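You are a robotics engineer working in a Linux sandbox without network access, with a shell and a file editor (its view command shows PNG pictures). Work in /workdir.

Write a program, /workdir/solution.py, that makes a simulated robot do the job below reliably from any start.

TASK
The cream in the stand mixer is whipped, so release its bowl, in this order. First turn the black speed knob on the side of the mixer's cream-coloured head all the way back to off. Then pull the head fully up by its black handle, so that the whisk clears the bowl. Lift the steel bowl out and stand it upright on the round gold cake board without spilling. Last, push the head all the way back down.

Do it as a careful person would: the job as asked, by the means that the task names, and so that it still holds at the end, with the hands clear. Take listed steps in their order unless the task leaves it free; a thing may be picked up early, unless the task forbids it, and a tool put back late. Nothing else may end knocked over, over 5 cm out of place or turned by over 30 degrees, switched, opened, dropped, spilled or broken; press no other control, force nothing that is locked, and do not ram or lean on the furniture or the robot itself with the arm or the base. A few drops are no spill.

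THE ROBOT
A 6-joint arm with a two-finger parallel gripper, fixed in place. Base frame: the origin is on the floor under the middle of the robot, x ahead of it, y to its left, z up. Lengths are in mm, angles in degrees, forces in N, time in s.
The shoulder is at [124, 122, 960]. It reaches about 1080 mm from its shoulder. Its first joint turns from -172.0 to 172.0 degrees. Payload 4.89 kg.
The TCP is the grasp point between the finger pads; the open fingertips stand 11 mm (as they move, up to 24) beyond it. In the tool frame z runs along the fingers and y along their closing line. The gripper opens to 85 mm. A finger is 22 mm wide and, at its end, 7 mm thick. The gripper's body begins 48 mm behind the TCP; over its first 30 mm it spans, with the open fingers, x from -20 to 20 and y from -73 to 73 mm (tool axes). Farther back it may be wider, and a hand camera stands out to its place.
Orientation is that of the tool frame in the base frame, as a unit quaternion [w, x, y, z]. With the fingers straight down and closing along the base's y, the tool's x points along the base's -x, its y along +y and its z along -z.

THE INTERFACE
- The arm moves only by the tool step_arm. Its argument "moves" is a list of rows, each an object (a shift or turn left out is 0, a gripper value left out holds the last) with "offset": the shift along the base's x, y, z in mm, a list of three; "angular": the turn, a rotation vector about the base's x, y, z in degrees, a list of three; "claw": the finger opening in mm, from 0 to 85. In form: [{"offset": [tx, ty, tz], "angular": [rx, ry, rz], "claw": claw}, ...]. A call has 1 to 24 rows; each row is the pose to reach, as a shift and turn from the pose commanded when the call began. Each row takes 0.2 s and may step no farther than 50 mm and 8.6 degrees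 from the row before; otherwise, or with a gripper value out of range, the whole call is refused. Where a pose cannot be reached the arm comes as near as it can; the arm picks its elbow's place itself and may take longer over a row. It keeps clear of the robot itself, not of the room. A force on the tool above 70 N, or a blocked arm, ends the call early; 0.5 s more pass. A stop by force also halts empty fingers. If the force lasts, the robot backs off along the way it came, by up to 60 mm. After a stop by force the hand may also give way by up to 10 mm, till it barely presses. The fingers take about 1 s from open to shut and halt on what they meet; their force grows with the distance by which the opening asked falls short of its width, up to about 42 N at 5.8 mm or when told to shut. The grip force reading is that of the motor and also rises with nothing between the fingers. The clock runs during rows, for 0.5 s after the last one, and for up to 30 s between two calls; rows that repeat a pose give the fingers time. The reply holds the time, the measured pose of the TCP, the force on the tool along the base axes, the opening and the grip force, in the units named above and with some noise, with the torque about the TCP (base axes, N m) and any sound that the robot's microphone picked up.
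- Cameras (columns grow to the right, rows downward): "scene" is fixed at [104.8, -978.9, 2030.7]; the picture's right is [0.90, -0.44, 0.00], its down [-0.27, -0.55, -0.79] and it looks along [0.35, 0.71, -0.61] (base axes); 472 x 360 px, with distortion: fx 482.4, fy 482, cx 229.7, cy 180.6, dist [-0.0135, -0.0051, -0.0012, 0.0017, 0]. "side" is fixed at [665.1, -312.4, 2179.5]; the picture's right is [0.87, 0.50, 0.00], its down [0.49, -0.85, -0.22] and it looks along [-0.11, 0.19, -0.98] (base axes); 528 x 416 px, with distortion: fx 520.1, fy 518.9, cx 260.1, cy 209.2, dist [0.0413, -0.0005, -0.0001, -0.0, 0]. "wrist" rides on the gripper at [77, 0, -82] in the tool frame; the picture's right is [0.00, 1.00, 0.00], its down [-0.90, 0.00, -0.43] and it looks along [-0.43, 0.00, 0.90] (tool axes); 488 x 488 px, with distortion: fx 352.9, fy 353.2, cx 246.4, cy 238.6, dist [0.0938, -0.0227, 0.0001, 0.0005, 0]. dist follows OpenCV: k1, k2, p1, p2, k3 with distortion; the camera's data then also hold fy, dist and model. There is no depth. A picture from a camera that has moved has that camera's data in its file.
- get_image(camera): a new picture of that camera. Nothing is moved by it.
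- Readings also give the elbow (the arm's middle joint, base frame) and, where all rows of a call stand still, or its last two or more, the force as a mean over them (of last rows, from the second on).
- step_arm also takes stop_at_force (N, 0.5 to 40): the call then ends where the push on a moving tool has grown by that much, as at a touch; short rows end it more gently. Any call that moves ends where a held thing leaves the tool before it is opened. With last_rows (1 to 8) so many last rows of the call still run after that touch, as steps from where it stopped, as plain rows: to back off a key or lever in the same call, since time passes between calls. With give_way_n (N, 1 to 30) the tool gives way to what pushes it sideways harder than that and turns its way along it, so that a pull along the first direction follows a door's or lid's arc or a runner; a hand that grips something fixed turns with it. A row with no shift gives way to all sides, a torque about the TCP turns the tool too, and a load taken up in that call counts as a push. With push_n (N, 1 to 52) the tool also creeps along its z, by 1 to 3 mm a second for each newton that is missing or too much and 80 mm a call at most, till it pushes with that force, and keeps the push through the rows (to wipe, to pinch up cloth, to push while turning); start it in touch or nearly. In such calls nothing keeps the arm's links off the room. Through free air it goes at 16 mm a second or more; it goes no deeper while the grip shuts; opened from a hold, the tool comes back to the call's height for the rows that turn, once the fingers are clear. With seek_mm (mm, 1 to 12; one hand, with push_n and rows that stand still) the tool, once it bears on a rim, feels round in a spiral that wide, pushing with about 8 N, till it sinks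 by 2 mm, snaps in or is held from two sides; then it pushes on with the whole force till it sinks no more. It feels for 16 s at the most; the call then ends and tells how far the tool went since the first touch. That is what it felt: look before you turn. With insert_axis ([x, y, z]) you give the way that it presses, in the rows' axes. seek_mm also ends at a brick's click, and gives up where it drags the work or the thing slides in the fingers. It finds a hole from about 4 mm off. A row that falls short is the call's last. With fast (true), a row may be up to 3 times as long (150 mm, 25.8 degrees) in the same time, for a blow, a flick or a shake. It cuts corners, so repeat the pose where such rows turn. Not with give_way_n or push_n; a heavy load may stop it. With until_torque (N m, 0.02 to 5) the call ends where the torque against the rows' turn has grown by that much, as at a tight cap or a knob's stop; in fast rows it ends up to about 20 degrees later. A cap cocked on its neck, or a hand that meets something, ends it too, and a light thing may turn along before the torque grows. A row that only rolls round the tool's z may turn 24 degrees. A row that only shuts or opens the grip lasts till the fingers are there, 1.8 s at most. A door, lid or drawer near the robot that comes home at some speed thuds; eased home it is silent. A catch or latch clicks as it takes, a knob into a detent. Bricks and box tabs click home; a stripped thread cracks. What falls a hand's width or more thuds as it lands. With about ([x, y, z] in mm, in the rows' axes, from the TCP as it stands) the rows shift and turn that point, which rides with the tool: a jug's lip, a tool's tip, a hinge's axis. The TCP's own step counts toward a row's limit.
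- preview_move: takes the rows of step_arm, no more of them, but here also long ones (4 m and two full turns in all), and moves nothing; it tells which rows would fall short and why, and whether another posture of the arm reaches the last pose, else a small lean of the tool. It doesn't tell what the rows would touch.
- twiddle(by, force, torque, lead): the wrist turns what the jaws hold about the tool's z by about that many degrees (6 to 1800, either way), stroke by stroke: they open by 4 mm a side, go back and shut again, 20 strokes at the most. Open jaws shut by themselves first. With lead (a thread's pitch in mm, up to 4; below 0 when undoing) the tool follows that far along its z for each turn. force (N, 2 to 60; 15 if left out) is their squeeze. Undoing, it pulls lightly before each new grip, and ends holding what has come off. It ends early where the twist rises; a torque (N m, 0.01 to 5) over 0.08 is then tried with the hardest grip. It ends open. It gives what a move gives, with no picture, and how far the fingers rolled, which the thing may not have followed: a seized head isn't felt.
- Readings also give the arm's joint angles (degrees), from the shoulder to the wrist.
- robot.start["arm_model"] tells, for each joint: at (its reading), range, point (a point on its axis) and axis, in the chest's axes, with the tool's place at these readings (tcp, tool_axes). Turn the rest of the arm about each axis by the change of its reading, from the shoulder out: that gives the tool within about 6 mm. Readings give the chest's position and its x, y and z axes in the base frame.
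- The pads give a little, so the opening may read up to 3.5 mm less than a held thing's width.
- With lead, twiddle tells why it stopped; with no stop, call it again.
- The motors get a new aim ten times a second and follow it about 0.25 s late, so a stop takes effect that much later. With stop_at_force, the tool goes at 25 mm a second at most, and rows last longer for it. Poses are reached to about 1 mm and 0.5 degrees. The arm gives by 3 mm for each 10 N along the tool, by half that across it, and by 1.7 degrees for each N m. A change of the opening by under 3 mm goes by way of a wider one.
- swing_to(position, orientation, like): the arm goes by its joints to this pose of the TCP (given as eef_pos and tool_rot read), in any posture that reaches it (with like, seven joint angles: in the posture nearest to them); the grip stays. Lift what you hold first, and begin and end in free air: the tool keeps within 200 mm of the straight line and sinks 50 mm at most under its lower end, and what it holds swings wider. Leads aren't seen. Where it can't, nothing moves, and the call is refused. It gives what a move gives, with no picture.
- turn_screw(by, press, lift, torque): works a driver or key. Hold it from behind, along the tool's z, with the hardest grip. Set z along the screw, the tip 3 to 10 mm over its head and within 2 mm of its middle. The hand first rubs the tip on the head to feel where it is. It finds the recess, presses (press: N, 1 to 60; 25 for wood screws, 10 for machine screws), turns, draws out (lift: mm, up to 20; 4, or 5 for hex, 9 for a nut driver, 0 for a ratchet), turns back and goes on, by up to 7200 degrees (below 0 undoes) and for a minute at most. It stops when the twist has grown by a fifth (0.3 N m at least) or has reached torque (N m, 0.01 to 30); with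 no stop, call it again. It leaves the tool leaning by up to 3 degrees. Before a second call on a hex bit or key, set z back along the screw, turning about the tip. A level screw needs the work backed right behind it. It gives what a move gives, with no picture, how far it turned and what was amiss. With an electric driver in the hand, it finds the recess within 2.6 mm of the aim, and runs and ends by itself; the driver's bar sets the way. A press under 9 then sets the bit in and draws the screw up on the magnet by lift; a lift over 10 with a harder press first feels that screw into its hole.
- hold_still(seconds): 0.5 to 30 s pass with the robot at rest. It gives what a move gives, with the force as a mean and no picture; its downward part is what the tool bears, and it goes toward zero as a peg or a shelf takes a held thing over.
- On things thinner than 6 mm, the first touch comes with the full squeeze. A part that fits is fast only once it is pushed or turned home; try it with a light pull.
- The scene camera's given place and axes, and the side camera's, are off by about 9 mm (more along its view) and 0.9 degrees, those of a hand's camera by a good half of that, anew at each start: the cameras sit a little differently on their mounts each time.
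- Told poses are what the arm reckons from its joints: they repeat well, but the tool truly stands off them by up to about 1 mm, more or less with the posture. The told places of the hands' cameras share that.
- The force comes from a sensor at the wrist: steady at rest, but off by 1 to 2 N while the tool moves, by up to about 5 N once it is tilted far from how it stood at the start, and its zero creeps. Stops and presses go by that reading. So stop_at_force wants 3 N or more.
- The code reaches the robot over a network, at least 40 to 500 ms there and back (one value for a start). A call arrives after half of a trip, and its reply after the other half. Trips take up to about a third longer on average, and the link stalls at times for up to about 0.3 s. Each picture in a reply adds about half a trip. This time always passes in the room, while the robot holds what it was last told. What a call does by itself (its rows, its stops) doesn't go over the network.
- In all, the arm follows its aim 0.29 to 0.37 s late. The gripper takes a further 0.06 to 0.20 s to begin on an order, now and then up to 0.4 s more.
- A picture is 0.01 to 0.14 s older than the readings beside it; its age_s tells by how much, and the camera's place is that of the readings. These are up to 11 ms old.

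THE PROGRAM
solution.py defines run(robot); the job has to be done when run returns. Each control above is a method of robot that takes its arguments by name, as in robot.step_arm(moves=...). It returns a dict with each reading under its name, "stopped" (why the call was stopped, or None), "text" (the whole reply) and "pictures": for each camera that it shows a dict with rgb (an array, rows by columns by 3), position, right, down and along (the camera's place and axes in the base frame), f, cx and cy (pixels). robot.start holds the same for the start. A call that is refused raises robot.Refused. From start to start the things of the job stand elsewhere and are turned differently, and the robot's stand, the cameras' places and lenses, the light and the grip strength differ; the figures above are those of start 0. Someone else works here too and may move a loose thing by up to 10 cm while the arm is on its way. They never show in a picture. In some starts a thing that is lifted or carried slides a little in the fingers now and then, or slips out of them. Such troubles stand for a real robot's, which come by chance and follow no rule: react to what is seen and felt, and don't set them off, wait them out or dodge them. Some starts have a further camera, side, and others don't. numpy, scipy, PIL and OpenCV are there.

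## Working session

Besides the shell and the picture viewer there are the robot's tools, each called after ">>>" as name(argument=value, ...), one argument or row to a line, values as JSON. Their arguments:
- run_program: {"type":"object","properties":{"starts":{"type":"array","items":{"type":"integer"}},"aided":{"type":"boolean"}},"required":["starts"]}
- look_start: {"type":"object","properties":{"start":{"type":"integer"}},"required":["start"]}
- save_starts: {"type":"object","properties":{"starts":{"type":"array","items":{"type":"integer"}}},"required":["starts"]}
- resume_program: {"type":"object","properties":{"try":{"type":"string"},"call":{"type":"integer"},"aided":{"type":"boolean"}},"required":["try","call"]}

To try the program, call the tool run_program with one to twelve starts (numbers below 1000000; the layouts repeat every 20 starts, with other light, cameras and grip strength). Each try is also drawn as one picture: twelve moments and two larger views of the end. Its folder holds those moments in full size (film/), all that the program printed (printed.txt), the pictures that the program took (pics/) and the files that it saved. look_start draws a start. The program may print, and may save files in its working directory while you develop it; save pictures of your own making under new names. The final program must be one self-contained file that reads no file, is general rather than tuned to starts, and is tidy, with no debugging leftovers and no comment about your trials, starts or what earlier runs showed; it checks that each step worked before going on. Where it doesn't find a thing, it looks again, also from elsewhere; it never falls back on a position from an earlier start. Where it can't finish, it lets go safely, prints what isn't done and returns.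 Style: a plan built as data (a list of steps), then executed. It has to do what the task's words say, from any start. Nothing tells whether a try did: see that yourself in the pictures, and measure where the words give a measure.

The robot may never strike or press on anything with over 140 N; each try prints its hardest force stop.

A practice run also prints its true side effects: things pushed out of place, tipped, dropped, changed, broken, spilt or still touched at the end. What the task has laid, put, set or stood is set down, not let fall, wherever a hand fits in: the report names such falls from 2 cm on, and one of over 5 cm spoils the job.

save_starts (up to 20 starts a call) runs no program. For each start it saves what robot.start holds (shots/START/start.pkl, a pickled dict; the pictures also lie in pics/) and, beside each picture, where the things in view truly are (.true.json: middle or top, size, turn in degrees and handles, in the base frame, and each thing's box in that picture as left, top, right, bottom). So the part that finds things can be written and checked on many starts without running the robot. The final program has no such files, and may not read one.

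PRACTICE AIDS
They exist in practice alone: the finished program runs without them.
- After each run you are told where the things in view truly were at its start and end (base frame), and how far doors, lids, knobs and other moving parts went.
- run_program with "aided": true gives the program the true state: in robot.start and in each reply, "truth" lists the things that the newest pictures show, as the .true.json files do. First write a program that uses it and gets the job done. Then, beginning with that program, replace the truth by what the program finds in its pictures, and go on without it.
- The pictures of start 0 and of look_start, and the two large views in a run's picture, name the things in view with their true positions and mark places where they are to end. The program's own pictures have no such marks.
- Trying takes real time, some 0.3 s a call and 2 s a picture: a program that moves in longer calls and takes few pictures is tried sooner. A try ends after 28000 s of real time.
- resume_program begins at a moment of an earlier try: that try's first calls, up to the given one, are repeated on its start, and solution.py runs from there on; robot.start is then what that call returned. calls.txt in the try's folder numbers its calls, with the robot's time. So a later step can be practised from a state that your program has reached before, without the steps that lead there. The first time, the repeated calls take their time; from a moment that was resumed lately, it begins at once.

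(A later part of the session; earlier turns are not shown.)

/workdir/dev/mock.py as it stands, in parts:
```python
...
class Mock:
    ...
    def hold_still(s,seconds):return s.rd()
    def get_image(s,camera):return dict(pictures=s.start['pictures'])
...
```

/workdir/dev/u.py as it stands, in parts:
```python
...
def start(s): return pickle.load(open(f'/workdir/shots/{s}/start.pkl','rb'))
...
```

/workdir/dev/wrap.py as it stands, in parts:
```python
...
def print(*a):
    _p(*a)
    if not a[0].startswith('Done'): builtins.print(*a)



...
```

>>> run_program(
  starts=[73,74,75,76,77,78,79,80,81,82,83,84],
  aided=false,
)

```text
start 73: the program ran to its end; ended at 187 s after 92 calls; force stops 0; side effects: none; picture: runs/018_start73/film.png
truly, at the start (base frame, mm): stand mixer speed dial middle [700.0, -407.0, 1198.0], turned to 40.0 degrees (shut 0.0, open 120.0); stand mixer head middle [699.0, -303.0, 1196.0], turned to -0.0 degrees (shut 0.0, open 50.0); mixer bowl middle [629.0, -259.0, 1026.0], turned -135.0 degrees; cake board middle [865.0, 89.0, 911.0], turned -13.0 degrees
truly, at the end (base frame, mm): stand mixer speed dial middle [700.0, -407.0, 1198.0], turned to 0.0 degrees (shut 0.0, open 120.0); stand mixer head middle [699.0, -303.0, 1196.0], turned to -0.0 degrees (shut 0.0, open 50.0); mixer bowl middle [854.0, 73.0, 988.0], turned -129.0 degrees; cake board middle [865.0, 89.0, 911.0], turned -13.0 degrees; stand mixer beater middle [642.0, -246.0, 1041.0], turned to 11520.8 degrees (shut 0.0, open 180.0)
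truly, parts that move: stand mixer speed dial turns from 0 (shut) to 120 (open) degrees: 40 at the start, -0 to 40 on the way, 0 at the end; stand mixer head turns from 0 (shut) to 50 (open) degrees: -0 at the start, -0 to 50 on the way, -0 at the end; stand mixer beater turns from 0 (shut) to 180 (open) degrees: 5911.8 at the start, 5911.8 to 11520.8 on the way, 11520.8 at the end; microwave door turns from 0 (shut) to 100 (open) degrees: 0 at the start, 0 to 0 on the way, 0 at the end; top prep counter drawer slides from 0 (shut) to 475 (open) mm: 0 at the start, 0 to 0 on the way, 0 at the end; second prep counter drawer slides from 0 (shut) to 475 (open) mm: 0 at the start, 0 to 0 on the way, 0 at the end; colouring pump slides from 0 (shut) to 13 (open) mm: -0 at the start, -0 to -0 on the way, -0 at the end
Done: find the mixer
Done: turn the speed knob to off
Done: pull the head fully up
stand the bowl on the cake board: the hand no longer bears the bowl
Done: stand the bowl on the cake board
Done: push the head all the way down
Done: take the hand clear

start 74: the program ran to its end; ended at 213 s after 103 calls; force stops 0; side effects: none; picture: runs/018_start74/film.png
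truly, at the start (base frame, mm): stand mixer speed dial middle [700.0, -407.0, 1198.0], turned to 40.0 degrees (shut 0.0, open 120.0); stand mixer head middle [699.0, -303.0, 1196.0], turned to -0.0 degrees (shut 0.0, open 50.0); mixer bowl middle [629.0, -259.0, 1026.0], turned -135.0 degrees; cake board middle [729.0, 76.0, 911.0], turned -85.0 degrees
truly, at the end (base frame, mm): stand mixer speed dial middle [700.0, -407.0, 1198.0], turned to 0.0 degrees (shut 0.0, open 120.0); stand mixer head middle [699.0, -303.0, 1196.0], turned to -0.0 degrees (shut 0.0, open 50.0); mixer bowl middle [716.0, 60.0, 988.0], turned -135.0 degrees; cake board middle [729.0, 76.0, 911.0], turned -85.0 degrees; stand mixer beater middle [642.0, -246.0, 1041.0], turned to 12046.4 degrees (shut 0.0, open 180.0)
truly, parts that move: stand mixer speed dial turns from 0 (shut) to 120 (open) degrees: 40 at the start, -0 to 40 on the way, 0 at the end; stand mixer head turns from 0 (shut) to 50 (open) degrees: -0 at the start, -0 to 50 on the way, -0 at the end; stand mixer beater turns from 0 (shut) to 180 (open) degrees: 5728.2 at the start, 5728.2 to 12046.4 on the way, 12046.4 at the end; microwave door turns from 0 (shut) to 100 (open) degrees: 0 at the start, 0 to 0 on the way, 0 at the end
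Done: find the mixer
Done: turn the speed knob to off
Done: pull the head fully up
stand the bowl on the cake board: the hand no longer bears the bowl
Done: stand the bowl on the cake board
Done: push the head all the way down
Done: take the hand clear

start 75: the program ran to its end; ended at 165 s after 79 calls; force stops 0; side effects: none; picture: runs/018_start75/film.png
truly, at the start (base frame, mm): stand mixer speed dial middle [665.0, -301.0, 1198.0], turned to 40.0 degrees (shut 0.0, open 120.0); stand mixer head middle [664.0, -197.0, 1196.0], turned to -0.0 degrees (shut 0.0, open 50.0); mixer bowl middle [594.0, -153.0, 1026.0], turned -135.0 degrees; cake board middle [837.0, 175.0, 911.0], turned 172.0 degrees
truly, at the end (base frame, mm): stand mixer speed dial middle [665.0, -301.0, 1198.0], turned to 0.0 degrees (shut 0.0, open 120.0); stand mixer head middle [664.0, -197.0, 1196.0], turned to -0.0 degrees (shut 0.0, open 50.0); mixer bowl middle [825.0, 158.0, 988.0], turned -124.0 degrees; cake board middle [837.0, 175.0, 911.0], turned 172.0 degrees; stand mixer beater middle [607.0, -140.0, 1041.0], turned to 11758.4 degrees (shut 0.0, open 180.0)
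truly, parts that move: stand mixer speed dial turns from 0 (shut) to 120 (open) degrees: 40 at the start, -0 to 40 on the way, 0 at the end; stand mixer head turns from 0 (shut) to 50 (open) degrees: -0 at the start, -0 to 50 on the way, -0 at the end; stand mixer beater turns from 0 (shut) to 180 (open) degrees: 6005.4 at the start, 6005.4 to 11758.4 on the way, 11758.4 at the end; microwave door turns from 0 (shut) to 100 (open) degrees: 0 at the start, 0 to 0 on the way, 0 at the end; colouring pump slides from 0 (shut) to 13 (open) mm: -0 at the start, -0 to -0 on the way, -0 at the end
Done: find the mixer
Done: turn the speed knob to off
Done: pull the head fully up
Done: stand the bowl on the cake board
Done: push the head all the way down
Done: take the hand clear

start 76: the program ran to its end; ended at 170 s after 80 calls; force stops 0; side effects: none; picture: runs/018_start76/film.png
truly, at the start (base frame, mm): stand mixer speed dial middle [700.0, -336.0, 1198.0], turned to 40.0 degrees (shut 0.0, open 120.0); stand mixer head middle [699.0, -232.0, 1196.0], turned to -0.0 degrees (shut 0.0, open 50.0); mixer bowl middle [629.0, -188.0, 1026.0], turned -135.0 degrees; cake board middle [765.0, 181.0, 911.0], turned 25.0 degrees
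truly, at the end (base frame, mm): stand mixer speed dial middle [700.0, -336.0, 1198.0], turned to 0.0 degrees (shut 0.0, open 120.0); stand mixer head middle [699.0, -232.0, 1196.0], turned to -0.0 degrees (shut 0.0, open 50.0); mixer bowl middle [752.0, 170.0, 988.0], turned -135.0 degrees; cake board middle [765.0, 181.0, 911.0], turned 25.0 degrees; stand mixer beater middle [642.0, -175.0, 1041.0], turned to 11888.0 degrees (shut 0.0, open 180.0)
truly, parts that move: stand mixer speed dial turns from 0 (shut) to 120 (open) degrees: 40 at the start, -0 to 40 on the way, 0 at the end; stand mixer head turns from 0 (shut) to 50 (open) degrees: -0 at the start, -0 to 50 on the way, -0 at the end; stand mixer beater turns from 0 (shut) to 180 (open) degrees: 5793 at the start, 5793 to 11888 on the way, 11888 at the end; microwave door turns from 0 (shut) to 100 (open) degrees: 0 at the start, 0 to 0 on the way, 0 at the end; colouring pump slides from 0 (shut) to 13 (open) mm: -0 at the start, -0 to -0 on the way, -0 at the end
Done: find the mixer
Done: turn the speed knob to off
Done: pull the head fully up
Done: stand the bowl on the cake board
Done: push the head all the way down
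Done: take the hand clear

start 77: the program ran to its end; ended at 153 s after 79 calls; force stops 0; side effects: none; picture: runs/018_start77/film.png
truly, at the start (base frame, mm): stand mixer speed dial middle [665.0, -301.0, 1198.0], turned to 40.0 degrees (shut 0.0, open 120.0); stand mixer head middle [664.0, -197.0, 1196.0], turned to -0.0 degrees (shut 0.0, open 50.0); mixer bowl middle [594.0, -153.0, 1026.0], turned -135.0 degrees; cake board middle [812.0, 85.0, 911.0], turned -115.0 degrees
truly, at the end (base frame, mm): stand mixer speed dial middle [665.0, -301.0, 1198.0], turned to 0.0 degrees (shut 0.0, open 120.0); stand mixer head middle [664.0, -197.0, 1196.0], turned to -0.0 degrees (shut 0.0, open 50.0); mixer bowl middle [798.0, 67.0, 988.0], turned -134.0 degrees; cake board middle [812.0, 85.0, 911.0], turned -115.0 degrees; stand mixer beater middle [607.0, -140.0, 1041.0], turned to 10916.0 degrees (shut 0.0, open 180.0)
truly, parts that move: stand mixer speed dial turns from 0 (shut) to 120 (open) degrees: 40 at the start, -0 to 40 on the way, 0 at the end; stand mixer head turns from 0 (shut) to 50 (open) degrees: -0 at the start, -0 to 50 on the way, -0 at the end; stand mixer beater turns from 0 (shut) to 180 (open) degrees: 5659.8 at the start, 5659.8 to 10916 on the way, 10916 at the end; microwave door turns from 0 (shut) to 100 (open) degrees: 0 at the start, 0 to 0 on the way, 0 at the end
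Done: find the mixer
Done: turn the speed knob to off
Done: pull the head fully up
Done: stand the bowl on the cake board
Done: push the head all the way down
Done: take the hand clear

start 78: the program ran to its end; ended at 183 s after 79 calls; force stops 0; side effects: none; picture: runs/018_start78/film.png
truly, at the start (base frame, mm): stand mixer speed dial middle [736.0, -372.0, 1198.0], turned to 40.0 degrees (shut 0.0, open 120.0); stand mixer head middle [735.0, -268.0, 1196.0], turned to -0.0 degrees (shut 0.0, open 50.0); mixer bowl middle [664.0, -224.0, 1026.0], turned -135.0 degrees; cake board middle [792.0, 58.0, 911.0], turned -18.0 degrees; stand mixer beater middle [677.0, -211.0, 1041.0], turned to 2509.8 degrees (shut 0.0, open 180.0)
truly, at the end (base frame, mm): stand mixer speed dial middle [736.0, -372.0, 1198.0], turned to 0.0 degrees (shut 0.0, open 120.0); stand mixer head middle [735.0, -268.0, 1196.0], turned to -0.0 degrees (shut 0.0, open 50.0); mixer bowl middle [781.0, 43.0, 988.0], turned -134.0 degrees; cake board middle [792.0, 58.0, 911.0], turned -18.0 degrees; stand mixer beater middle [677.0, -211.0, 1041.0], turned to 13263.3 degrees (shut 0.0, open 180.0)
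truly, parts that move: stand mixer speed dial turns from 0 (shut) to 120 (open) degrees: 40 at the start, -0 to 40 on the way, 0 at the end; stand mixer head turns from 0 (shut) to 50 (open) degrees: -0 at the start, -0 to 50 on the way, -0 at the end; stand mixer beater turns from 0 (shut) to 180 (open) degrees: 2509.8 at the start, 2509.8 to 13263.3 on the way, 13263.3 at the end; microwave door turns from 0 (shut) to 100 (open) degrees: 0 at the start, 0 to 0 on the way, 0 at the end; top prep counter drawer slides from 0 (shut) to 475 (open) mm: 0 at the start, 0 to 0 on the way, 0 at the end; colouring pump slides from 0 (shut) to 13 (open) mm: -0 at the start, -0 to -0 on the way, -0 at the end; second prep counter drawer slides from 0 (shut) to 475 (open) mm: 0 at the start, 0 to 0 on the way, 0 at the end
Done: find the mixer
Done: turn the speed knob to off
Done: pull the head fully up
Done: stand the bowl on the cake board
Done: push the head all the way down
Done: take the hand clear

start 79: the program ran to its end; ended at 152 s after 79 calls; force stops 0; side effects: none; picture: runs/018_start79/film.png
truly, at the start (base frame, mm): stand mixer speed dial middle [736.0, -372.0, 1198.0], turned to 40.0 degrees (shut 0.0, open 120.0); stand mixer head middle [735.0, -268.0, 1196.0], turned to -0.0 degrees (shut 0.0, open 50.0); mixer bowl middle [664.0, -224.0, 1026.0], turned -135.0 degrees; cake board middle [881.0, 27.0, 911.0], turned -100.0 degrees
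truly, at the end (base frame, mm): stand mixer speed dial middle [736.0, -372.0, 1198.0], turned to 0.0 degrees (shut 0.0, open 120.0); stand mixer head middle [735.0, -268.0, 1196.0], turned to -0.0 degrees (shut 0.0, open 50.0); mixer bowl middle [868.0, 13.0, 988.0], turned -130.0 degrees; cake board middle [881.0, 27.0, 911.0], turned -100.0 degrees; stand mixer beater middle [677.0, -211.0, 1041.0], turned to 10995.2 degrees (shut 0.0, open 180.0)
truly, parts that move: stand mixer speed dial turns from 0 (shut) to 120 (open) degrees: 40 at the start, -0 to 40 on the way, 0 at the end; stand mixer head turns from 0 (shut) to 50 (open) degrees: -0 at the start, -0 to 50 on the way, -0 at the end; stand mixer beater turns from 0 (shut) to 180 (open) degrees: 5677.8 at the start, 5677.8 to 10995.2 on the way, 10995.2 at the end; microwave door turns from 0 (shut) to 100 (open) degrees: 0 at the start, 0 to 0 on the way, 0 at the end; colouring pump slides from 0 (shut) to 13 (open) mm: -0 at the start, -0 to -0 on the way, -0 at the end
Done: find the mixer
Done: turn the speed knob to off
Done: pull the head fully up
Done: stand the bowl on the cake board
Done: push the head all the way down
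Done: take the hand clear

start 80: the program ran to its end; ended at 166 s after 80 calls; force stops 0; side effects: none; picture: runs/018_start80/film.png
truly, at the start (base frame, mm): stand mixer speed dial middle [630.0, -407.0, 1198.0], turned to 40.0 degrees (shut 0.0, open 120.0); stand mixer head middle [629.0, -303.0, 1196.0], turned to -0.0 degrees (shut 0.0, open 50.0); mixer bowl middle [558.0, -259.0, 1026.0], turned -135.0 degrees; cake board middle [718.0, 133.0, 911.0], turned 180.0 degrees
truly, at the end (base frame, mm): stand mixer speed dial middle [630.0, -407.0, 1198.0], turned to 0.0 degrees (shut 0.0, open 120.0); stand mixer head middle [629.0, -303.0, 1196.0], turned to -0.0 degrees (shut 0.0, open 50.0); mixer bowl middle [705.0, 114.0, 988.0], turned -135.0 degrees; cake board middle [718.0, 133.0, 911.0], turned 180.0 degrees; stand mixer beater middle [571.0, -246.0, 1041.0], turned to 11988.8 degrees (shut 0.0, open 180.0)
truly, parts that move: stand mixer speed dial turns from 0 (shut) to 120 (open) degrees: 40 at the start, -0 to 40 on the way, 0 at the end; stand mixer head turns from 0 (shut) to 50 (open) degrees: -0 at the start, -0 to 50 on the way, -0 at the end; stand mixer beater turns from 0 (shut) to 180 (open) degrees: 6102.6 at the start, 6102.6 to 11988.8 on the way, 11988.8 at the end; microwave door turns from 0 (shut) to 100 (open) degrees: 0 at the start, 0 to 0 on the way, 0 at the end; top prep counter drawer slides from 0 (shut) to 475 (open) mm: 0 at the start, 0 to 0 on the way, 0 at the end; colouring pump slides from 0 (shut) to 13 (open) mm: -0 at the start, -0 to -0 on the way, -0 at the end; second prep counter drawer slides from 0 (shut) to 475 (open) mm: 0 at the start, 0 to 0 on the way,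 0 at the end
Done: find the mixer
Done: turn the speed knob to off
Done: pull the head fully up
Done: stand the bowl on the cake board
Done: push the head all the way down
Done: take the hand clear

start 81: the program ran to its end; ended at 169 s after 79 calls; force stops 0; side effects: none; picture: runs/018_start81/film.png
truly, at the start (base frame, mm): stand mixer speed dial middle [700.0, -407.0, 1198.0], turned to 40.0 degrees (shut 0.0, open 120.0); stand mixer head middle [699.0, -303.0, 1196.0], turned to -0.0 degrees (shut 0.0, open 50.0); mixer bowl middle [629.0, -259.0, 1026.0], turned -135.0 degrees; cake board middle [806.0, 49.0, 911.0], turned -177.0 degrees
truly, at the end (base frame, mm): stand mixer speed dial middle [700.0, -407.0, 1198.0], turned to 0.0 degrees (shut 0.0, open 120.0); stand mixer head middle [699.0, -303.0, 1196.0], turned to -0.0 degrees (shut 0.0, open 50.0); mixer bowl middle [795.0, 35.0, 988.0], turned -134.0 degrees; cake board middle [806.0, 49.0, 911.0], turned -177.0 degrees; stand mixer beater middle [642.0, -246.0, 1041.0], turned to 11859.2 degrees (shut 0.0, open 180.0)
truly, parts that move: stand mixer speed dial turns from 0 (shut) to 120 (open) degrees: 40 at the start, -0 to 40 on the way, 0 at the end; stand mixer head turns from 0 (shut) to 50 (open) degrees: -0 at the start, -0 to 50 on the way, -0 at the end; stand mixer beater turns from 0 (shut) to 180 (open) degrees: 5652.6 at the start, 5652.6 to 11859.2 on the way, 11859.2 at the end; microwave door turns from 0 (shut) to 100 (open) degrees: 0 at the start, 0 to 0 on the way, 0 at the end; colouring pump slides from 0 (shut) to 13 (open) mm: -0 at the start, -0 to -0 on the way, -0 at the end
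Done: find the mixer
Done: turn the speed knob to off
Done: pull the head fully up
Done: stand the bowl on the cake board
Done: push the head all the way down
Done: take the hand clear

start 82: the program ran to its end; ended at 164 s after 79 calls; force stops 0; side effects: none; picture: runs/018_start82/film.png
truly, at the start (base frame, mm): stand mixer speed dial middle [630.0, -407.0, 1198.0], turned to 40.0 degrees (shut 0.0, open 120.0); stand mixer head middle [629.0, -303.0, 1196.0], turned to -0.0 degrees (shut 0.0, open 50.0); mixer bowl middle [558.0, -259.0, 1026.0], turned -135.0 degrees; cake board middle [745.0, 98.0, 911.0], turned -12.0 degrees
truly, at the end (base frame, mm): stand mixer speed dial middle [630.0, -407.0, 1198.0], turned to 0.0 degrees (shut 0.0, open 120.0); stand mixer head middle [629.0, -303.0, 1196.0], turned to -0.0 degrees (shut 0.0, open 50.0); mixer bowl middle [732.0, 82.0, 988.0], turned -134.0 degrees; cake board middle [745.0, 98.0, 911.0], turned -12.0 degrees; stand mixer beater middle [571.0, -246.0, 1041.0], turned to 11909.6 degrees (shut 0.0, open 180.0)
truly, parts that move: stand mixer speed dial turns from 0 (shut) to 120 (open) degrees: 40 at the start, -0 to 40 on the way, 0 at the end; stand mixer head turns from 0 (shut) to 50 (open) degrees: -0 at the start, -0 to 50 on the way, -0 at the end; stand mixer beater turns from 0 (shut) to 180 (open) degrees: 5829 at the start, 5829 to 11909.6 on the way, 11909.6 at the end; microwave door turns from 0 (shut) to 100 (open) degrees: 0 at the start, 0 to 0 on the way, 0 at the end; colouring pump slides from 0 (shut) to 13 (open) mm: -0 at the start, -0 to -0 on the way, -0 at the end
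Done: find the mixer
Done: turn the speed knob to off
Done: pull the head fully up
Done: stand the bowl on the cake board
Done: push the head all the way down
Done: take the hand clear

start 83: the program ran to its end; ended at 163 s after 78 calls; force stops 0; side effects: none; picture: runs/018_start83/film.png
truly, at the start (base frame, mm): stand mixer speed dial middle [700.0, -407.0, 1198.0], turned to 40.0 degrees (shut 0.0, open 120.0); stand mixer head middle [699.0, -303.0, 1196.0], turned to -0.0 degrees (shut 0.0, open 50.0); mixer bowl middle [629.0, -259.0, 1026.0], turned -135.0 degrees; cake board middle [856.0, 59.0, 911.0], turned -20.0 degrees
truly, at the end (base frame, mm): stand mixer speed dial middle [700.0, -407.0, 1198.0], turned to 0.0 degrees (shut 0.0, open 120.0); stand mixer head middle [699.0, -303.0, 1196.0], turned to -0.0 degrees (shut 0.0, open 50.0); mixer bowl middle [844.0, 44.0, 988.0], turned -134.0 degrees; cake board middle [856.0, 59.0, 911.0], turned -20.0 degrees; stand mixer beater middle [642.0, -246.0, 1041.0], turned to 11888.0 degrees (shut 0.0, open 180.0)
truly, parts that move: stand mixer speed dial turns from 0 (shut) to 120 (open) degrees: 40 at the start, -0 to 40 on the way, 0 at the end; stand mixer head turns from 0 (shut) to 50 (open) degrees: -0 at the start, -0 to 50 on the way, -0 at the end; stand mixer beater turns from 0 (shut) to 180 (open) degrees: 5685 at the start, 5685 to 11888 on the way, 11888 at the end; microwave door turns from 0 (shut) to 100 (open) degrees: 0 at the start, 0 to 0 on the way, 0 at the end; top prep counter drawer slides from 0 (shut) to 475 (open) mm: 0 at the start, 0 to 0 on the way, 0 at the end; colouring pump slides from 0 (shut) to 13 (open) mm: -0 at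 the start, -0 to -0 on the way, -0 at the end
Done: find the mixer
Done: turn the speed knob to off
Done: pull the head fully up
Done: stand the bowl on the cake board
Done: push the head all the way down
Done: take the hand clear

start 84: the program ran to its end; ended at 154 s after 79 calls; force stops 0; side effects: none; picture: runs/018_start84/film.png
truly, at the start (base frame, mm): stand mixer speed dial middle [665.0, -372.0, 1198.0], turned to 40.0 degrees (shut 0.0, open 120.0); stand mixer head middle [664.0, -268.0, 1196.0], turned to -0.0 degrees (shut 0.0, open 50.0); mixer bowl middle [594.0, -224.0, 1026.0], turned -135.0 degrees; cake board middle [864.0, 61.0, 911.0], turned 25.0 degrees
truly, at the end (base frame, mm): stand mixer speed dial middle [665.0, -372.0, 1198.0], turned to 0.1 degrees (shut 0.0, open 120.0); stand mixer head middle [664.0, -268.0, 1196.0], turned to -0.0 degrees (shut 0.0, open 50.0); mixer bowl middle [852.0, 43.0, 988.0], turned -128.0 degrees; cake board middle [864.0, 61.0, 911.0], turned 26.0 degrees; stand mixer beater middle [607.0, -211.0, 1041.0], turned to 11369.6 degrees (shut 0.0, open 180.0)
truly, parts that move: stand mixer speed dial turns from 0 (shut) to 120 (open) degrees: 40 at the start, 0.1 to 40 on the way, 0.1 at the end; stand mixer head turns from 0 (shut) to 50 (open) degrees: -0 at the start, -0 to 50 on the way, -0 at the end; stand mixer beater turns from 0 (shut) to 180 (open) degrees: 5951.4 at the start, 5951.4 to 11369.6 on the way, 11369.6 at the end; microwave door turns from 0 (shut) to 100 (open) degrees: 0 at the start, 0 to 0 on the way, 0 at the end; top prep counter drawer slides from 0 (shut) to 475 (open) mm: 0 at the start, 0 to 0 on the way, 0 at the end; colouring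 pump slides from 0 (shut) to 13 (open) mm: -0 at the start, -0 to -0 on the way, -0 at the end; second prep counter drawer slides from 0 (shut) to 475 (open) mm: 0 at the start, 0 to 0 on the way, 0 at the end
Done: find the mixer
Done: turn the speed knob to off
Done: pull the head fully up
Done: stand the bowl on the cake board
Done: push the head all the way down
Done: take the hand clear
```

View /workdir/runs/018_start73/film.png

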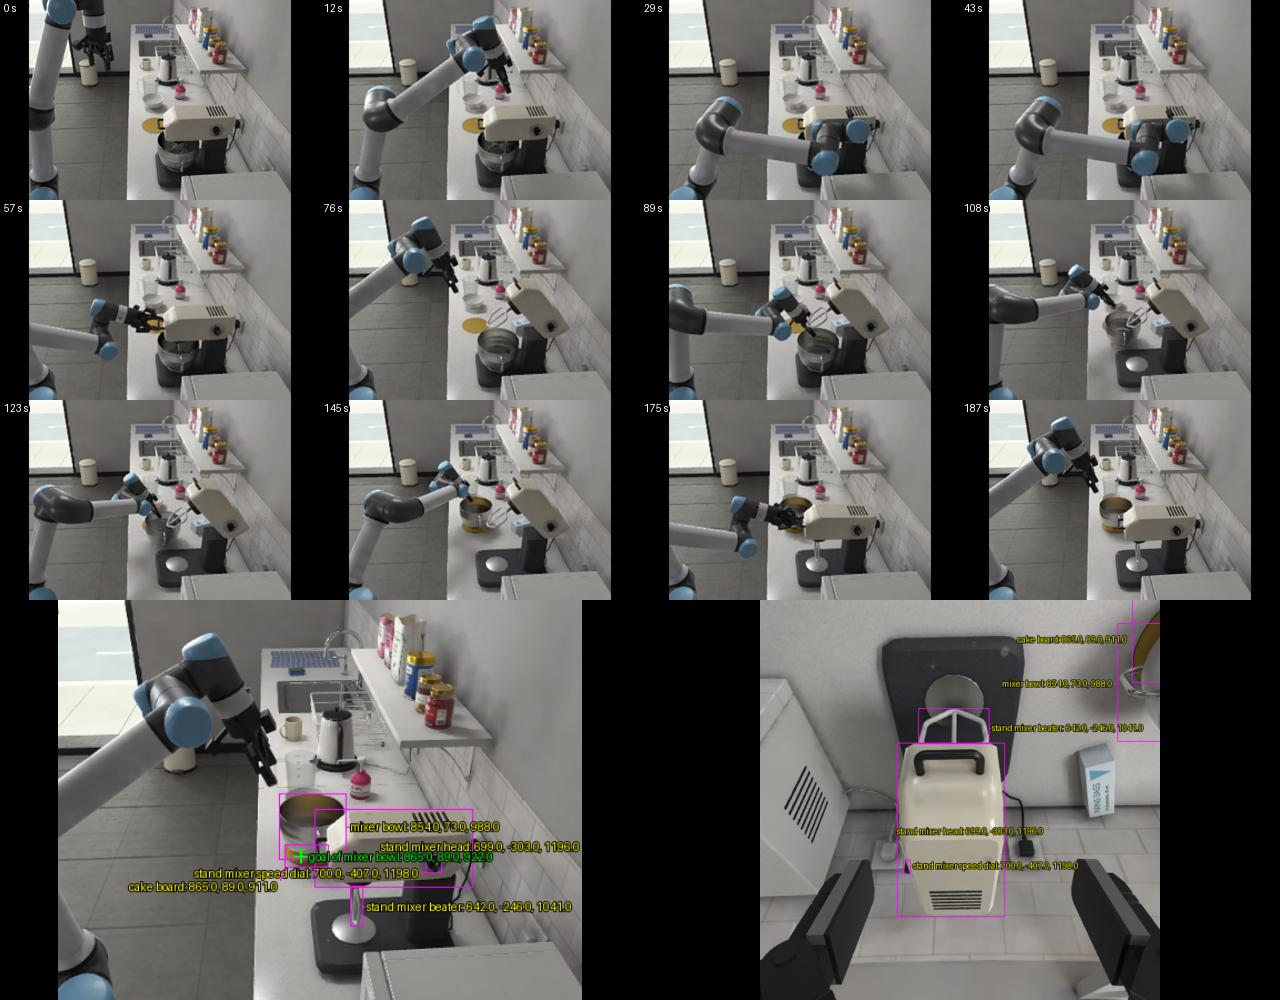

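View /workdir/runs/018_start74/film.png

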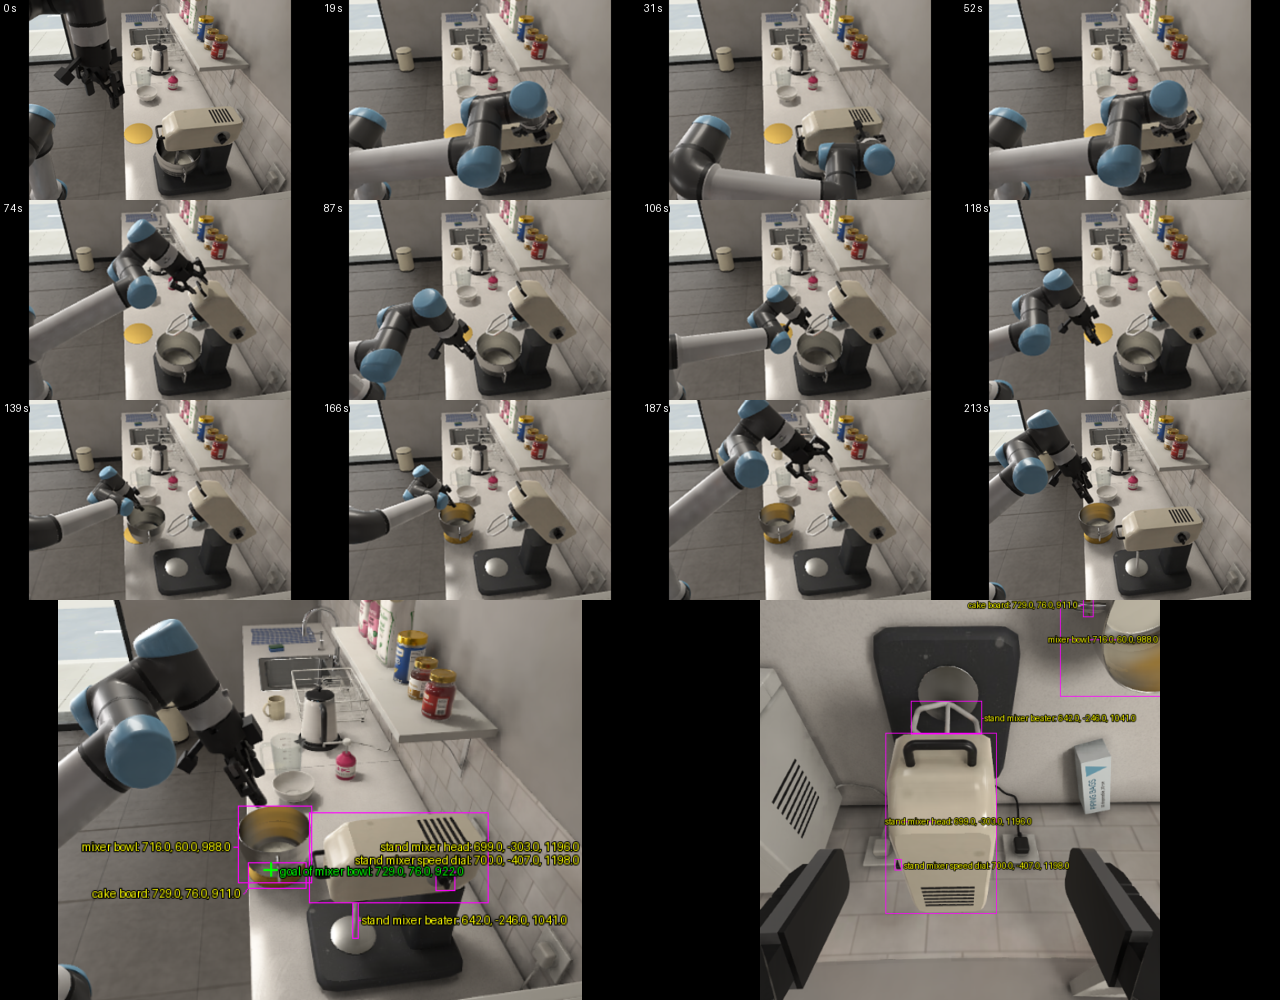

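```bash
cd /workdir/runs && ls 018_start73 018_start73/pics 018_start73/film; sed -n 45,80p 018_start73/calls.txt | cut -c1-260; echo; sed -n 48,90p 018_start74/calls.txt | cut -c1-260
```

```text
018_start73:
calls.txt
film
film.png
pics
printed.txt
solution.py

018_start73/film:
00_0s.png
01_12s.png
02_29s.png
03_43s.png
04_57s.png
05_76s.png
06_89s.png
07_108s.png
08_123s.png
09_145s.png
10_175s.png
11_187s.png

018_start73/pics:
000_scene.json
000_scene.png
000_side.json
000_side.png
000_wrist.json
000_wrist.png
003_wrist.json
003_wrist.png
005_wrist.json
005_wrist.png
008_wrist.json
008_wrist.png
010_wrist.json
010_wrist.png
014_wrist.json
014_wrist.png
032_wrist.json
032_wrist.png
037_wrist.json
037_wrist.png
048_wrist.json
048_wrist.png
052_wrist.json
052_wrist.png
055_wrist.json
055_wrist.png
057_wrist.json
057_wrist.png
075_wrist.json
075_wrist.png
078_wrist.json
078_wrist.png
089_wrist.json
089_wrist.png
100_wrist.json
100_wrist.png
102_wrist.json
102_wrist.png
106_wrist.json
106_wrist.png
115_wrist.json
115_wrist.png
45 85.7 s step_arm
46 89.0 s step_arm
47 90.2 s hold_still
48 92.1 s step_arm
49 94.7 s step_arm
50 95.9 s hold_still
51 102.1 s step_arm
52 103.3 s hold_still
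53 104.5 s hold_still
54 106.7 s step_arm
55 108.5 s step_arm
56 111.6 s step_arm
57 113.8 s step_arm
58 113.9 s get_image
59 115.6 s step_arm
60 115.8 s get_image
61 118.1 s step_arm
62 121.6 s step_arm
63 122.8 s hold_still
64 124.4 s step_arm
65 127.7 s step_arm
66 129.0 s hold_still
67 137.2 s step_arm
68 138.4 s hold_still
69 138.6 s get_image
70 139.9 s hold_still
71 145.2 s step_arm
72 146.5 s hold_still
73 147.8 s step_arm
74 149.0 s hold_still
75 151.6 s step_arm
76 153.4 s step_arm
77 156.6 s step_arm
78 156.7 s get_image
79 158.3 s step_arm
80 158.4 s get_image

48 99.4 s step_arm
49 103.0 s step_arm
50 104.4 s hold_still
51 106.0 s hold_still
52 108.4 s step_arm
53 112.2 s step_arm
54 114.1 s step_arm
55 116.3 s step_arm
56 116.5 s get_image
57 118.3 s step_arm
58 118.6 s get_image
59 121.4 s step_arm
60 124.9 s step_arm
61 126.3 s hold_still
62 128.0 s step_arm
63 130.8 s step_arm
64 132.2 s hold_still
65 138.1 s step_arm
66 139.2 s step_arm
67 140.5 s hold_still
68 144.7 s step_arm
69 146.1 s hold_still
70 146.3 s get_image
71 147.8 s hold_still
72 150.7 s step_arm
73 152.0 s hold_still
74 153.5 s step_arm
75 154.9 s hold_still
76 156.5 s step_arm
77 157.9 s hold_still
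78 159.4 s step_arm
79 160.9 s hold_still
80 162.4 s step_arm
81 163.8 s hold_still
82 166.3 s step_arm
83 167.6 s hold_still
84 169.1 s step_arm
85 170.5 s hold_still
86 173.8 s step_arm
87 175.7 s step_arm
88 178.2 s step_arm
89 178.5 s get_image
90 180.3 s step_arm
```

```bash
cd /workdir && python3 - <<'E'
from PIL import Image, ImageDraw
import glob
ims=[]
for s in range(73,85):
    f=sorted(glob.glob(f'runs/018_start{s}/film/11_*.png'))[0]
    im=Image.open(f).convert('RGB'); im=im.resize((400,int(400*im.height/im.width)))
    ImageDraw.Draw(im).text((4,4),str(s),fill=(255,0,0)); ims.append(im)
h=max(i.height for i in ims)
M=Image.new('RGB',(1600,3*h))
for k,i in enumerate(ims): M.paste(i,(400*(k%4),h*(k//4)))
M.save('dev/ends018.png')
fs=['runs/018_start73/film/07_108s.png','runs/018_start73/pics/075_wrist.png','runs/018_start73/pics/078_wrist.png']
p74=sorted(glob.glob('runs/018_start74/pics/*_wrist.png')); print(p74)
fs+=glob.glob('runs/018_start74/film/06_*.png')+p74[12:14]
M=Image.new('RGB',(1500,1000))
for k,f in enumerate(fs):
    im=Image.open(f).convert('RGB'); im.thumbnail((500,500)); M.paste(im,(500*(k%3),500*(k//3)))
M.save('dev/slides018.png')
E
```

```text
['runs/018_start74/pics/000_wrist.png', 'runs/018_start74/pics/003_wrist.png', 'runs/018_start74/pics/005_wrist.png', 'runs/018_start74/pics/008_wrist.png', 'runs/018_start74/pics/010_wrist.png', 'runs/018_start74/pics/014_wrist.png', 'runs/018_start74/pics/032_wrist.png', 'runs/018_start74/pics/037_wrist.png', 'runs/018_start74/pics/048_wrist.png', 'runs/018_start74/pics/052_wrist.png', 'runs/018_start74/pics/055_wrist.png', 'runs/018_start74/pics/057_wrist.png', 'runs/018_start74/pics/073_wrist.png', 'runs/018_start74/pics/076_wrist.png', 'runs/018_start74/pics/091_wrist.png', 'runs/018_start74/pics/114_wrist.png',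 'runs/018_start74/pics/116_wrist.png', 'runs/018_start74/pics/120_wrist.png', 'runs/018_start74/pics/129_wrist.png']
```

View /workdir/dev/ends018.png

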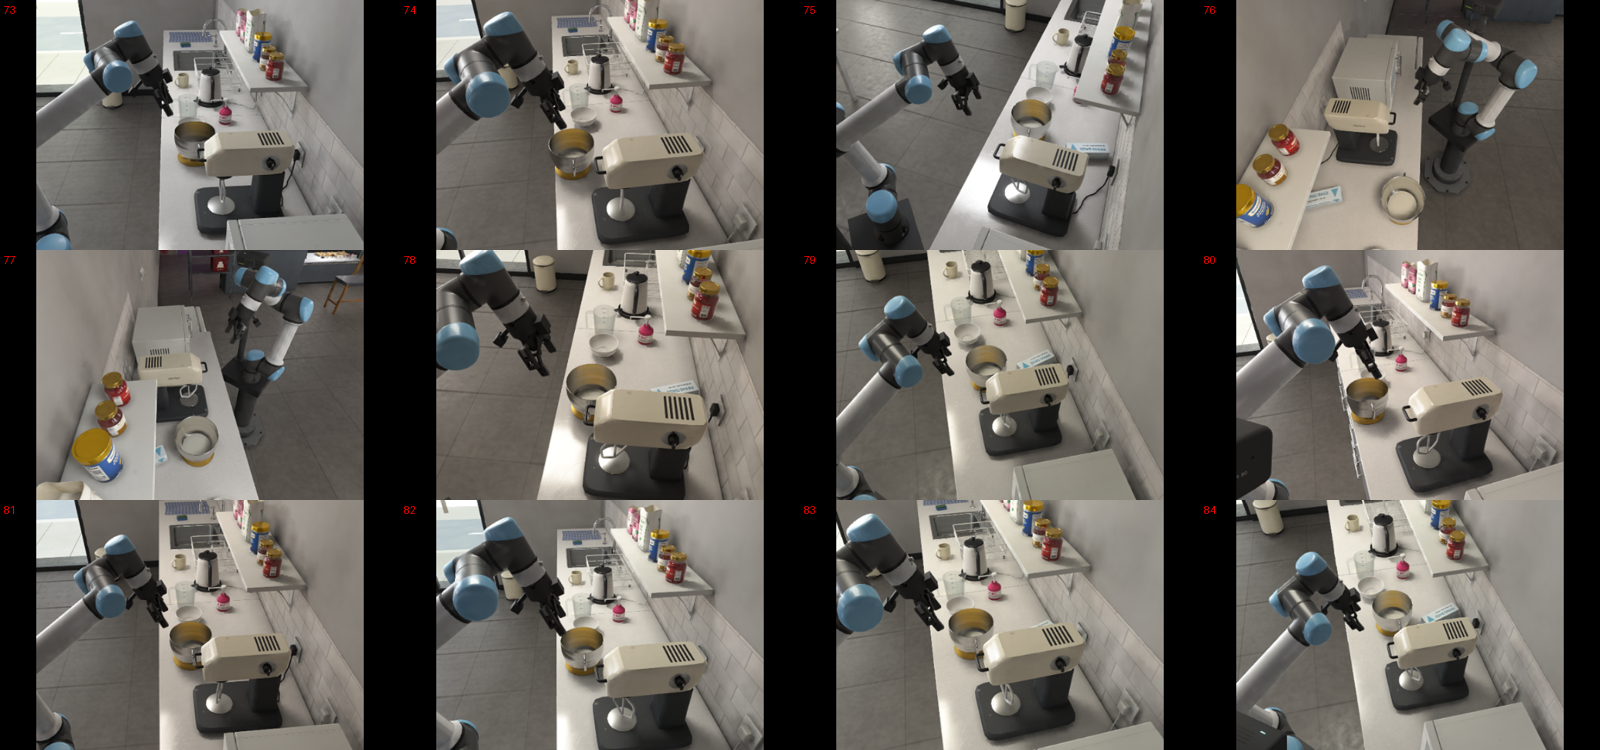

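View /workdir/dev/slides018.png

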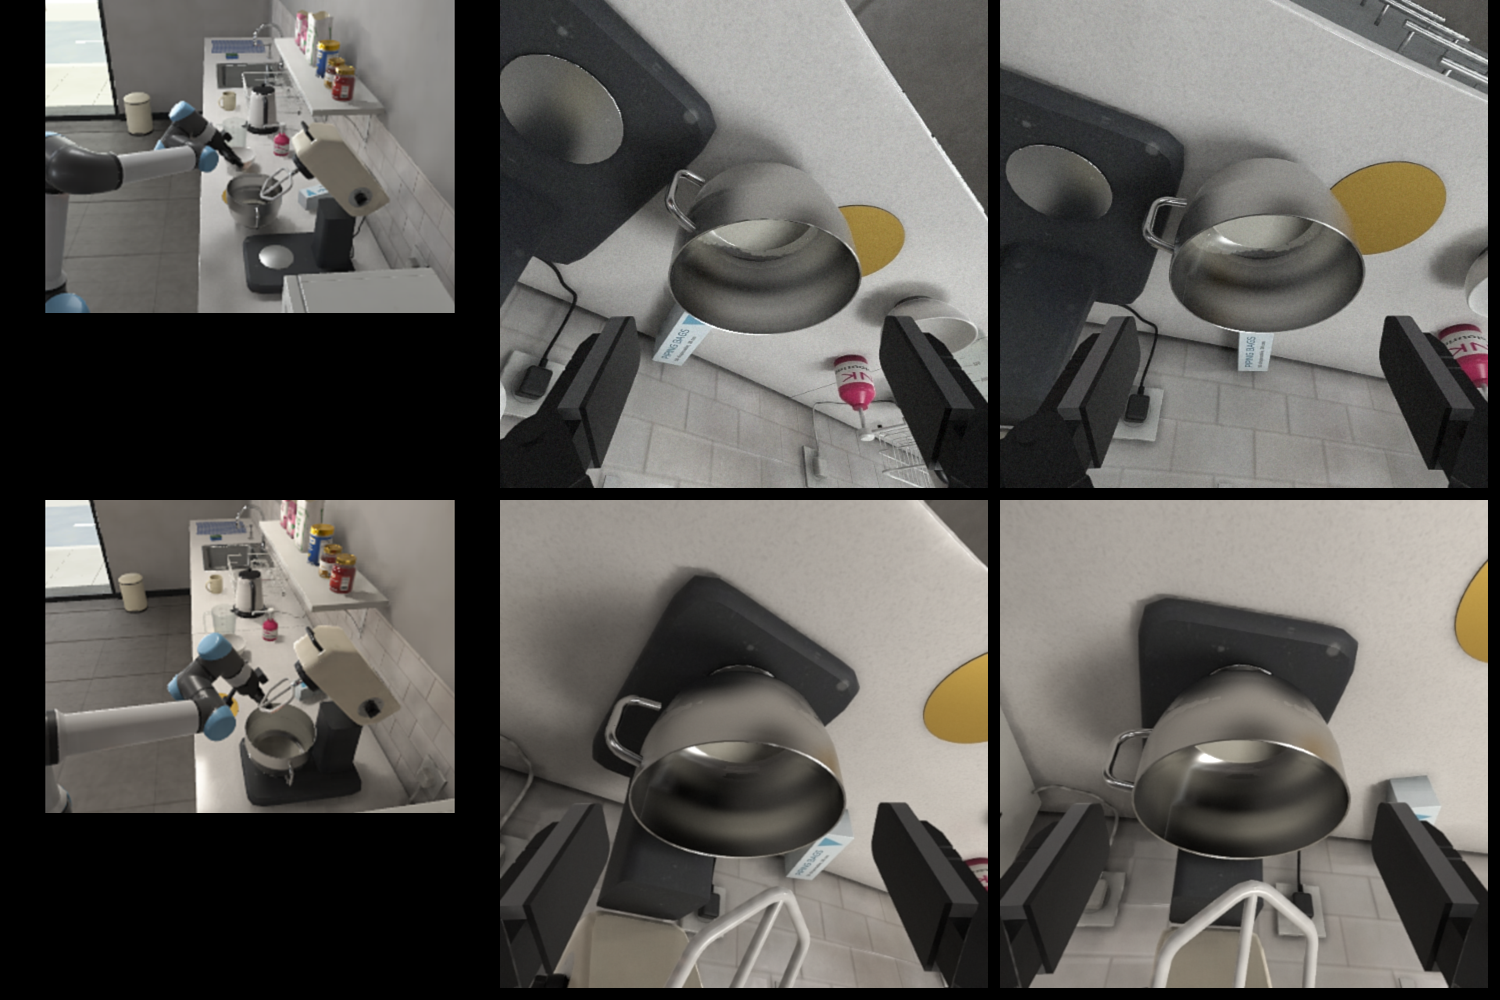

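```bash
cd /workdir && cat > solution.py <<'E'
def run(robot):
    print(robot.start["text"])
    print(robot.hold_still(seconds=0.6)["text"])
    robot.get_image(camera="wrist")
    robot.get_image(camera="scene")
E
```

```text
(no output)
```

>>> resume_program(
  try="018_start73",
  call=51,
)

```text
start 73: the program ran to its end; ended at 104 s after 3 calls; force stops 0; side effects: mixer bowl is still touched; picture: runs/019_start73/film.png
truly, at the start (base frame, mm): stand mixer speed dial middle [700.0, -407.0, 1198.0], turned to 40.0 degrees (shut 0.0, open 120.0); stand mixer head middle [699.0, -303.0, 1196.0], turned to -0.0 degrees (shut 0.0, open 50.0); mixer bowl middle [629.0, -259.0, 1026.0], turned -135.0 degrees; cake board middle [865.0, 89.0, 911.0], turned -13.0 degrees
truly, at the end (base frame, mm): stand mixer speed dial middle [743.0, -450.0, 1216.0], turned to 0.0 degrees (shut 0.0, open 120.0); stand mixer head middle [760.0, -363.0, 1272.0], turned to 49.9 degrees (shut 0.0, open 50.0); mixer bowl middle [754.0, -68.0, 987.0], turned -134.0 degrees; cake board middle [865.0, 89.0, 911.0], turned -13.0 degrees; sealed box of piping bags middle [1056.0, -172.0, 940.0], turned 155.0 degrees; cereal bowl middle [1024.0, 249.0, 944.0], turned 135.0 degrees; stand mixer beater middle [639.0, -243.0, 1234.0], turned to 11520.8 degrees (shut 0.0, open 180.0); stand mixer middle [692.0, -296.0, 1022.0], turned -135.0 degrees; stand mixer plug middle [1016.0, -379.0, 1060.0], turned -135.0 degrees; stand mixer cord middle [943.0, -381.0, 937.0]; strawberry jam jar middle [1038.0, -204.0, 1411.0], turned -135.0 degrees
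truly, parts that move: stand mixer speed dial turns from 0 (shut) to 120 (open) degrees: 40 at the start, -0 to 40 on the way, 0 at the end; stand mixer head turns from 0 (shut) to 50 (open) degrees: -0 at the start, -0 to 50 on the way, 49.9 at the end; stand mixer beater turns from 0 (shut) to 180 (open) degrees: 5911.8 at the start, 5911.8 to 11520.8 on the way, 11520.8 at the end; microwave door turns from 0 (shut) to 100 (open) degrees: 0 at the start, 0 to 0 on the way, 0 at the end; top prep counter drawer slides from 0 (shut) to 475 (open) mm: 0 at the start, 0 to 0 on the way, 0 at the end
t: 102.1
eef_pos: [815.9, 22.0, 1083.4]
tool_rot: [0.26, 0.267, 0.923, -0.097]
wrist_force: [0.2, -2.0, 1.9]
wrist_torque: [0.6, 0.01, 0.09]
gripper_width: 4.8
grip_force: 20.0
joint angles: [-3.1, 25.0, 0.0, 80.4, 133.0, 107.2, 24.9]
elbow: [238.9, -2.9, 1344.8]
joints allow a turn about the tool's z of: [150.0, -200.0]
chest position: [0.1, -0.1, 959.9]
chest axes: [[1.0, 0.0, -0.0001], [0.0, 1.0, 0.0], [0.0001, 0.0, 1.0]]
t: 103.3
eef_pos: [816.0, 22.1, 1083.3]
tool_rot: [0.259, 0.267, 0.923, -0.098]
wrist_force: [0.1, -1.9, 2.5]
mean force: [0.13, -2.02, 2.32]
wrist_torque: [0.57, 0.04, 0.09]
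gripper_width: 4.8
grip_force: 20.1
joint angles: [-3.0, 25.0, 0.0, 80.3, 133.0, 107.3, 24.9]
elbow: [239.9, -2.9, 1345.0]
chest position: [0.1, -0.1, 959.9]
chest axes: [[1.0, 0.0, -0.0001], [0.0, 1.0, 0.0], [0.0001, 0.0, 1.0]]
```

>>> resume_program(
  try="018_start74",
  call=49,
)

```text
start 74: the program ran to its end; ended at 105 s after 3 calls; force stops 0; side effects: mixer bowl is still touched; picture: runs/020_start74/film.png
truly, at the start (base frame, mm): stand mixer speed dial middle [700.0, -407.0, 1198.0], turned to 40.0 degrees (shut 0.0, open 120.0); stand mixer head middle [699.0, -303.0, 1196.0], turned to -0.0 degrees (shut 0.0, open 50.0); mixer bowl middle [629.0, -259.0, 1026.0], turned -135.0 degrees; cake board middle [729.0, 76.0, 911.0], turned -85.0 degrees
truly, at the end (base frame, mm): stand mixer speed dial middle [743.0, -450.0, 1216.0], turned to 0.0 degrees (shut 0.0, open 120.0); stand mixer head middle [760.0, -363.0, 1272.0], turned to 49.9 degrees (shut 0.0, open 50.0); mixer bowl middle [633.0, -261.0, 1026.0], turned -134.0 degrees; cake board middle [729.0, 76.0, 911.0], turned -85.0 degrees; stand mixer beater middle [639.0, -243.0, 1234.0], turned to 12046.4 degrees (shut 0.0, open 180.0); stand mixer middle [692.0, -296.0, 1022.0], turned -135.0 degrees; stand mixer cord middle [943.0, -381.0, 937.0]; stand mixer plug middle [1016.0, -379.0, 1060.0], turned -135.0 degrees; sealed box of piping bags middle [1056.0, -172.0, 940.0], turned 155.0 degrees
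truly, parts that move: stand mixer speed dial turns from 0 (shut) to 120 (open) degrees: 40 at the start, -0 to 40 on the way, 0 at the end; stand mixer head turns from 0 (shut) to 50 (open) degrees: -0 at the start, -0 to 50 on the way, 49.9 at the end; stand mixer beater turns from 0 (shut) to 180 (open) degrees: 5728.2 at the start, 5728.2 to 12046.4 on the way, 12046.4 at the end; microwave door turns from 0 (shut) to 100 (open) degrees: 0 at the start, 0 to 0 on the way, 0 at the end; microwave turntable turns from 0 (shut) to 90 (open) degrees: 0 at the start, 0 to 0 on the way, 0 at the end
t: 103.0
eef_pos: [695.0, -165.2, 1110.7]
tool_rot: [0.261, 0.268, 0.922, -0.095]
wrist_force: [2.4, 1.8, -0.2]
wrist_torque: [0.22, 0.08, -0.26]
gripper_width: 3.2
grip_force: 33.6
joint angles: [-24.0, 8.4, 0.0, 99.1, 139.2, 96.5, 6.6]
elbow: [119.0, -18.9, 1379.8]
joints allow a turn about the tool's z of: [160.0, -180.0]
chest position: [0.1, -0.1, 959.9]
chest axes: [[1.0, 0.0, -0.0001], [0.0, 1.0, 0.0001], [0.0001, -0.0001, 1.0]]
t: 104.4
eef_pos: [695.0, -165.2, 1110.7]
tool_rot: [0.261, 0.268, 0.922, -0.095]
wrist_force: [2.6, 1.3, -0.3]
mean force: [2.47, 1.4, -0.23]
wrist_torque: [0.25, 0.1, -0.25]
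gripper_width: 3.2
grip_force: 34.1
joint angles: [-23.9, 8.4, 0.0, 99.1, 139.2, 96.5, 6.6]
elbow: [119.0, -18.9, 1379.8]
chest position: [0.1, -0.1, 959.9]
chest axes: [[1.0, 0.0, -0.0001], [0.0, 1.0, 0.0001], [0.0001, -0.0001, 1.0]]
```

```bash
cd /workdir && cp dev/src.py solution.py && md5sum solution.py runs/018_start73/solution.py && ls -t runs | head -3
```

```text
f39f5d34de9ac51e3b6267e136683bc9  solution.py
f39f5d34de9ac51e3b6267e136683bc9  runs/018_start73/solution.py
020_start74
019_start73
018_start74
```

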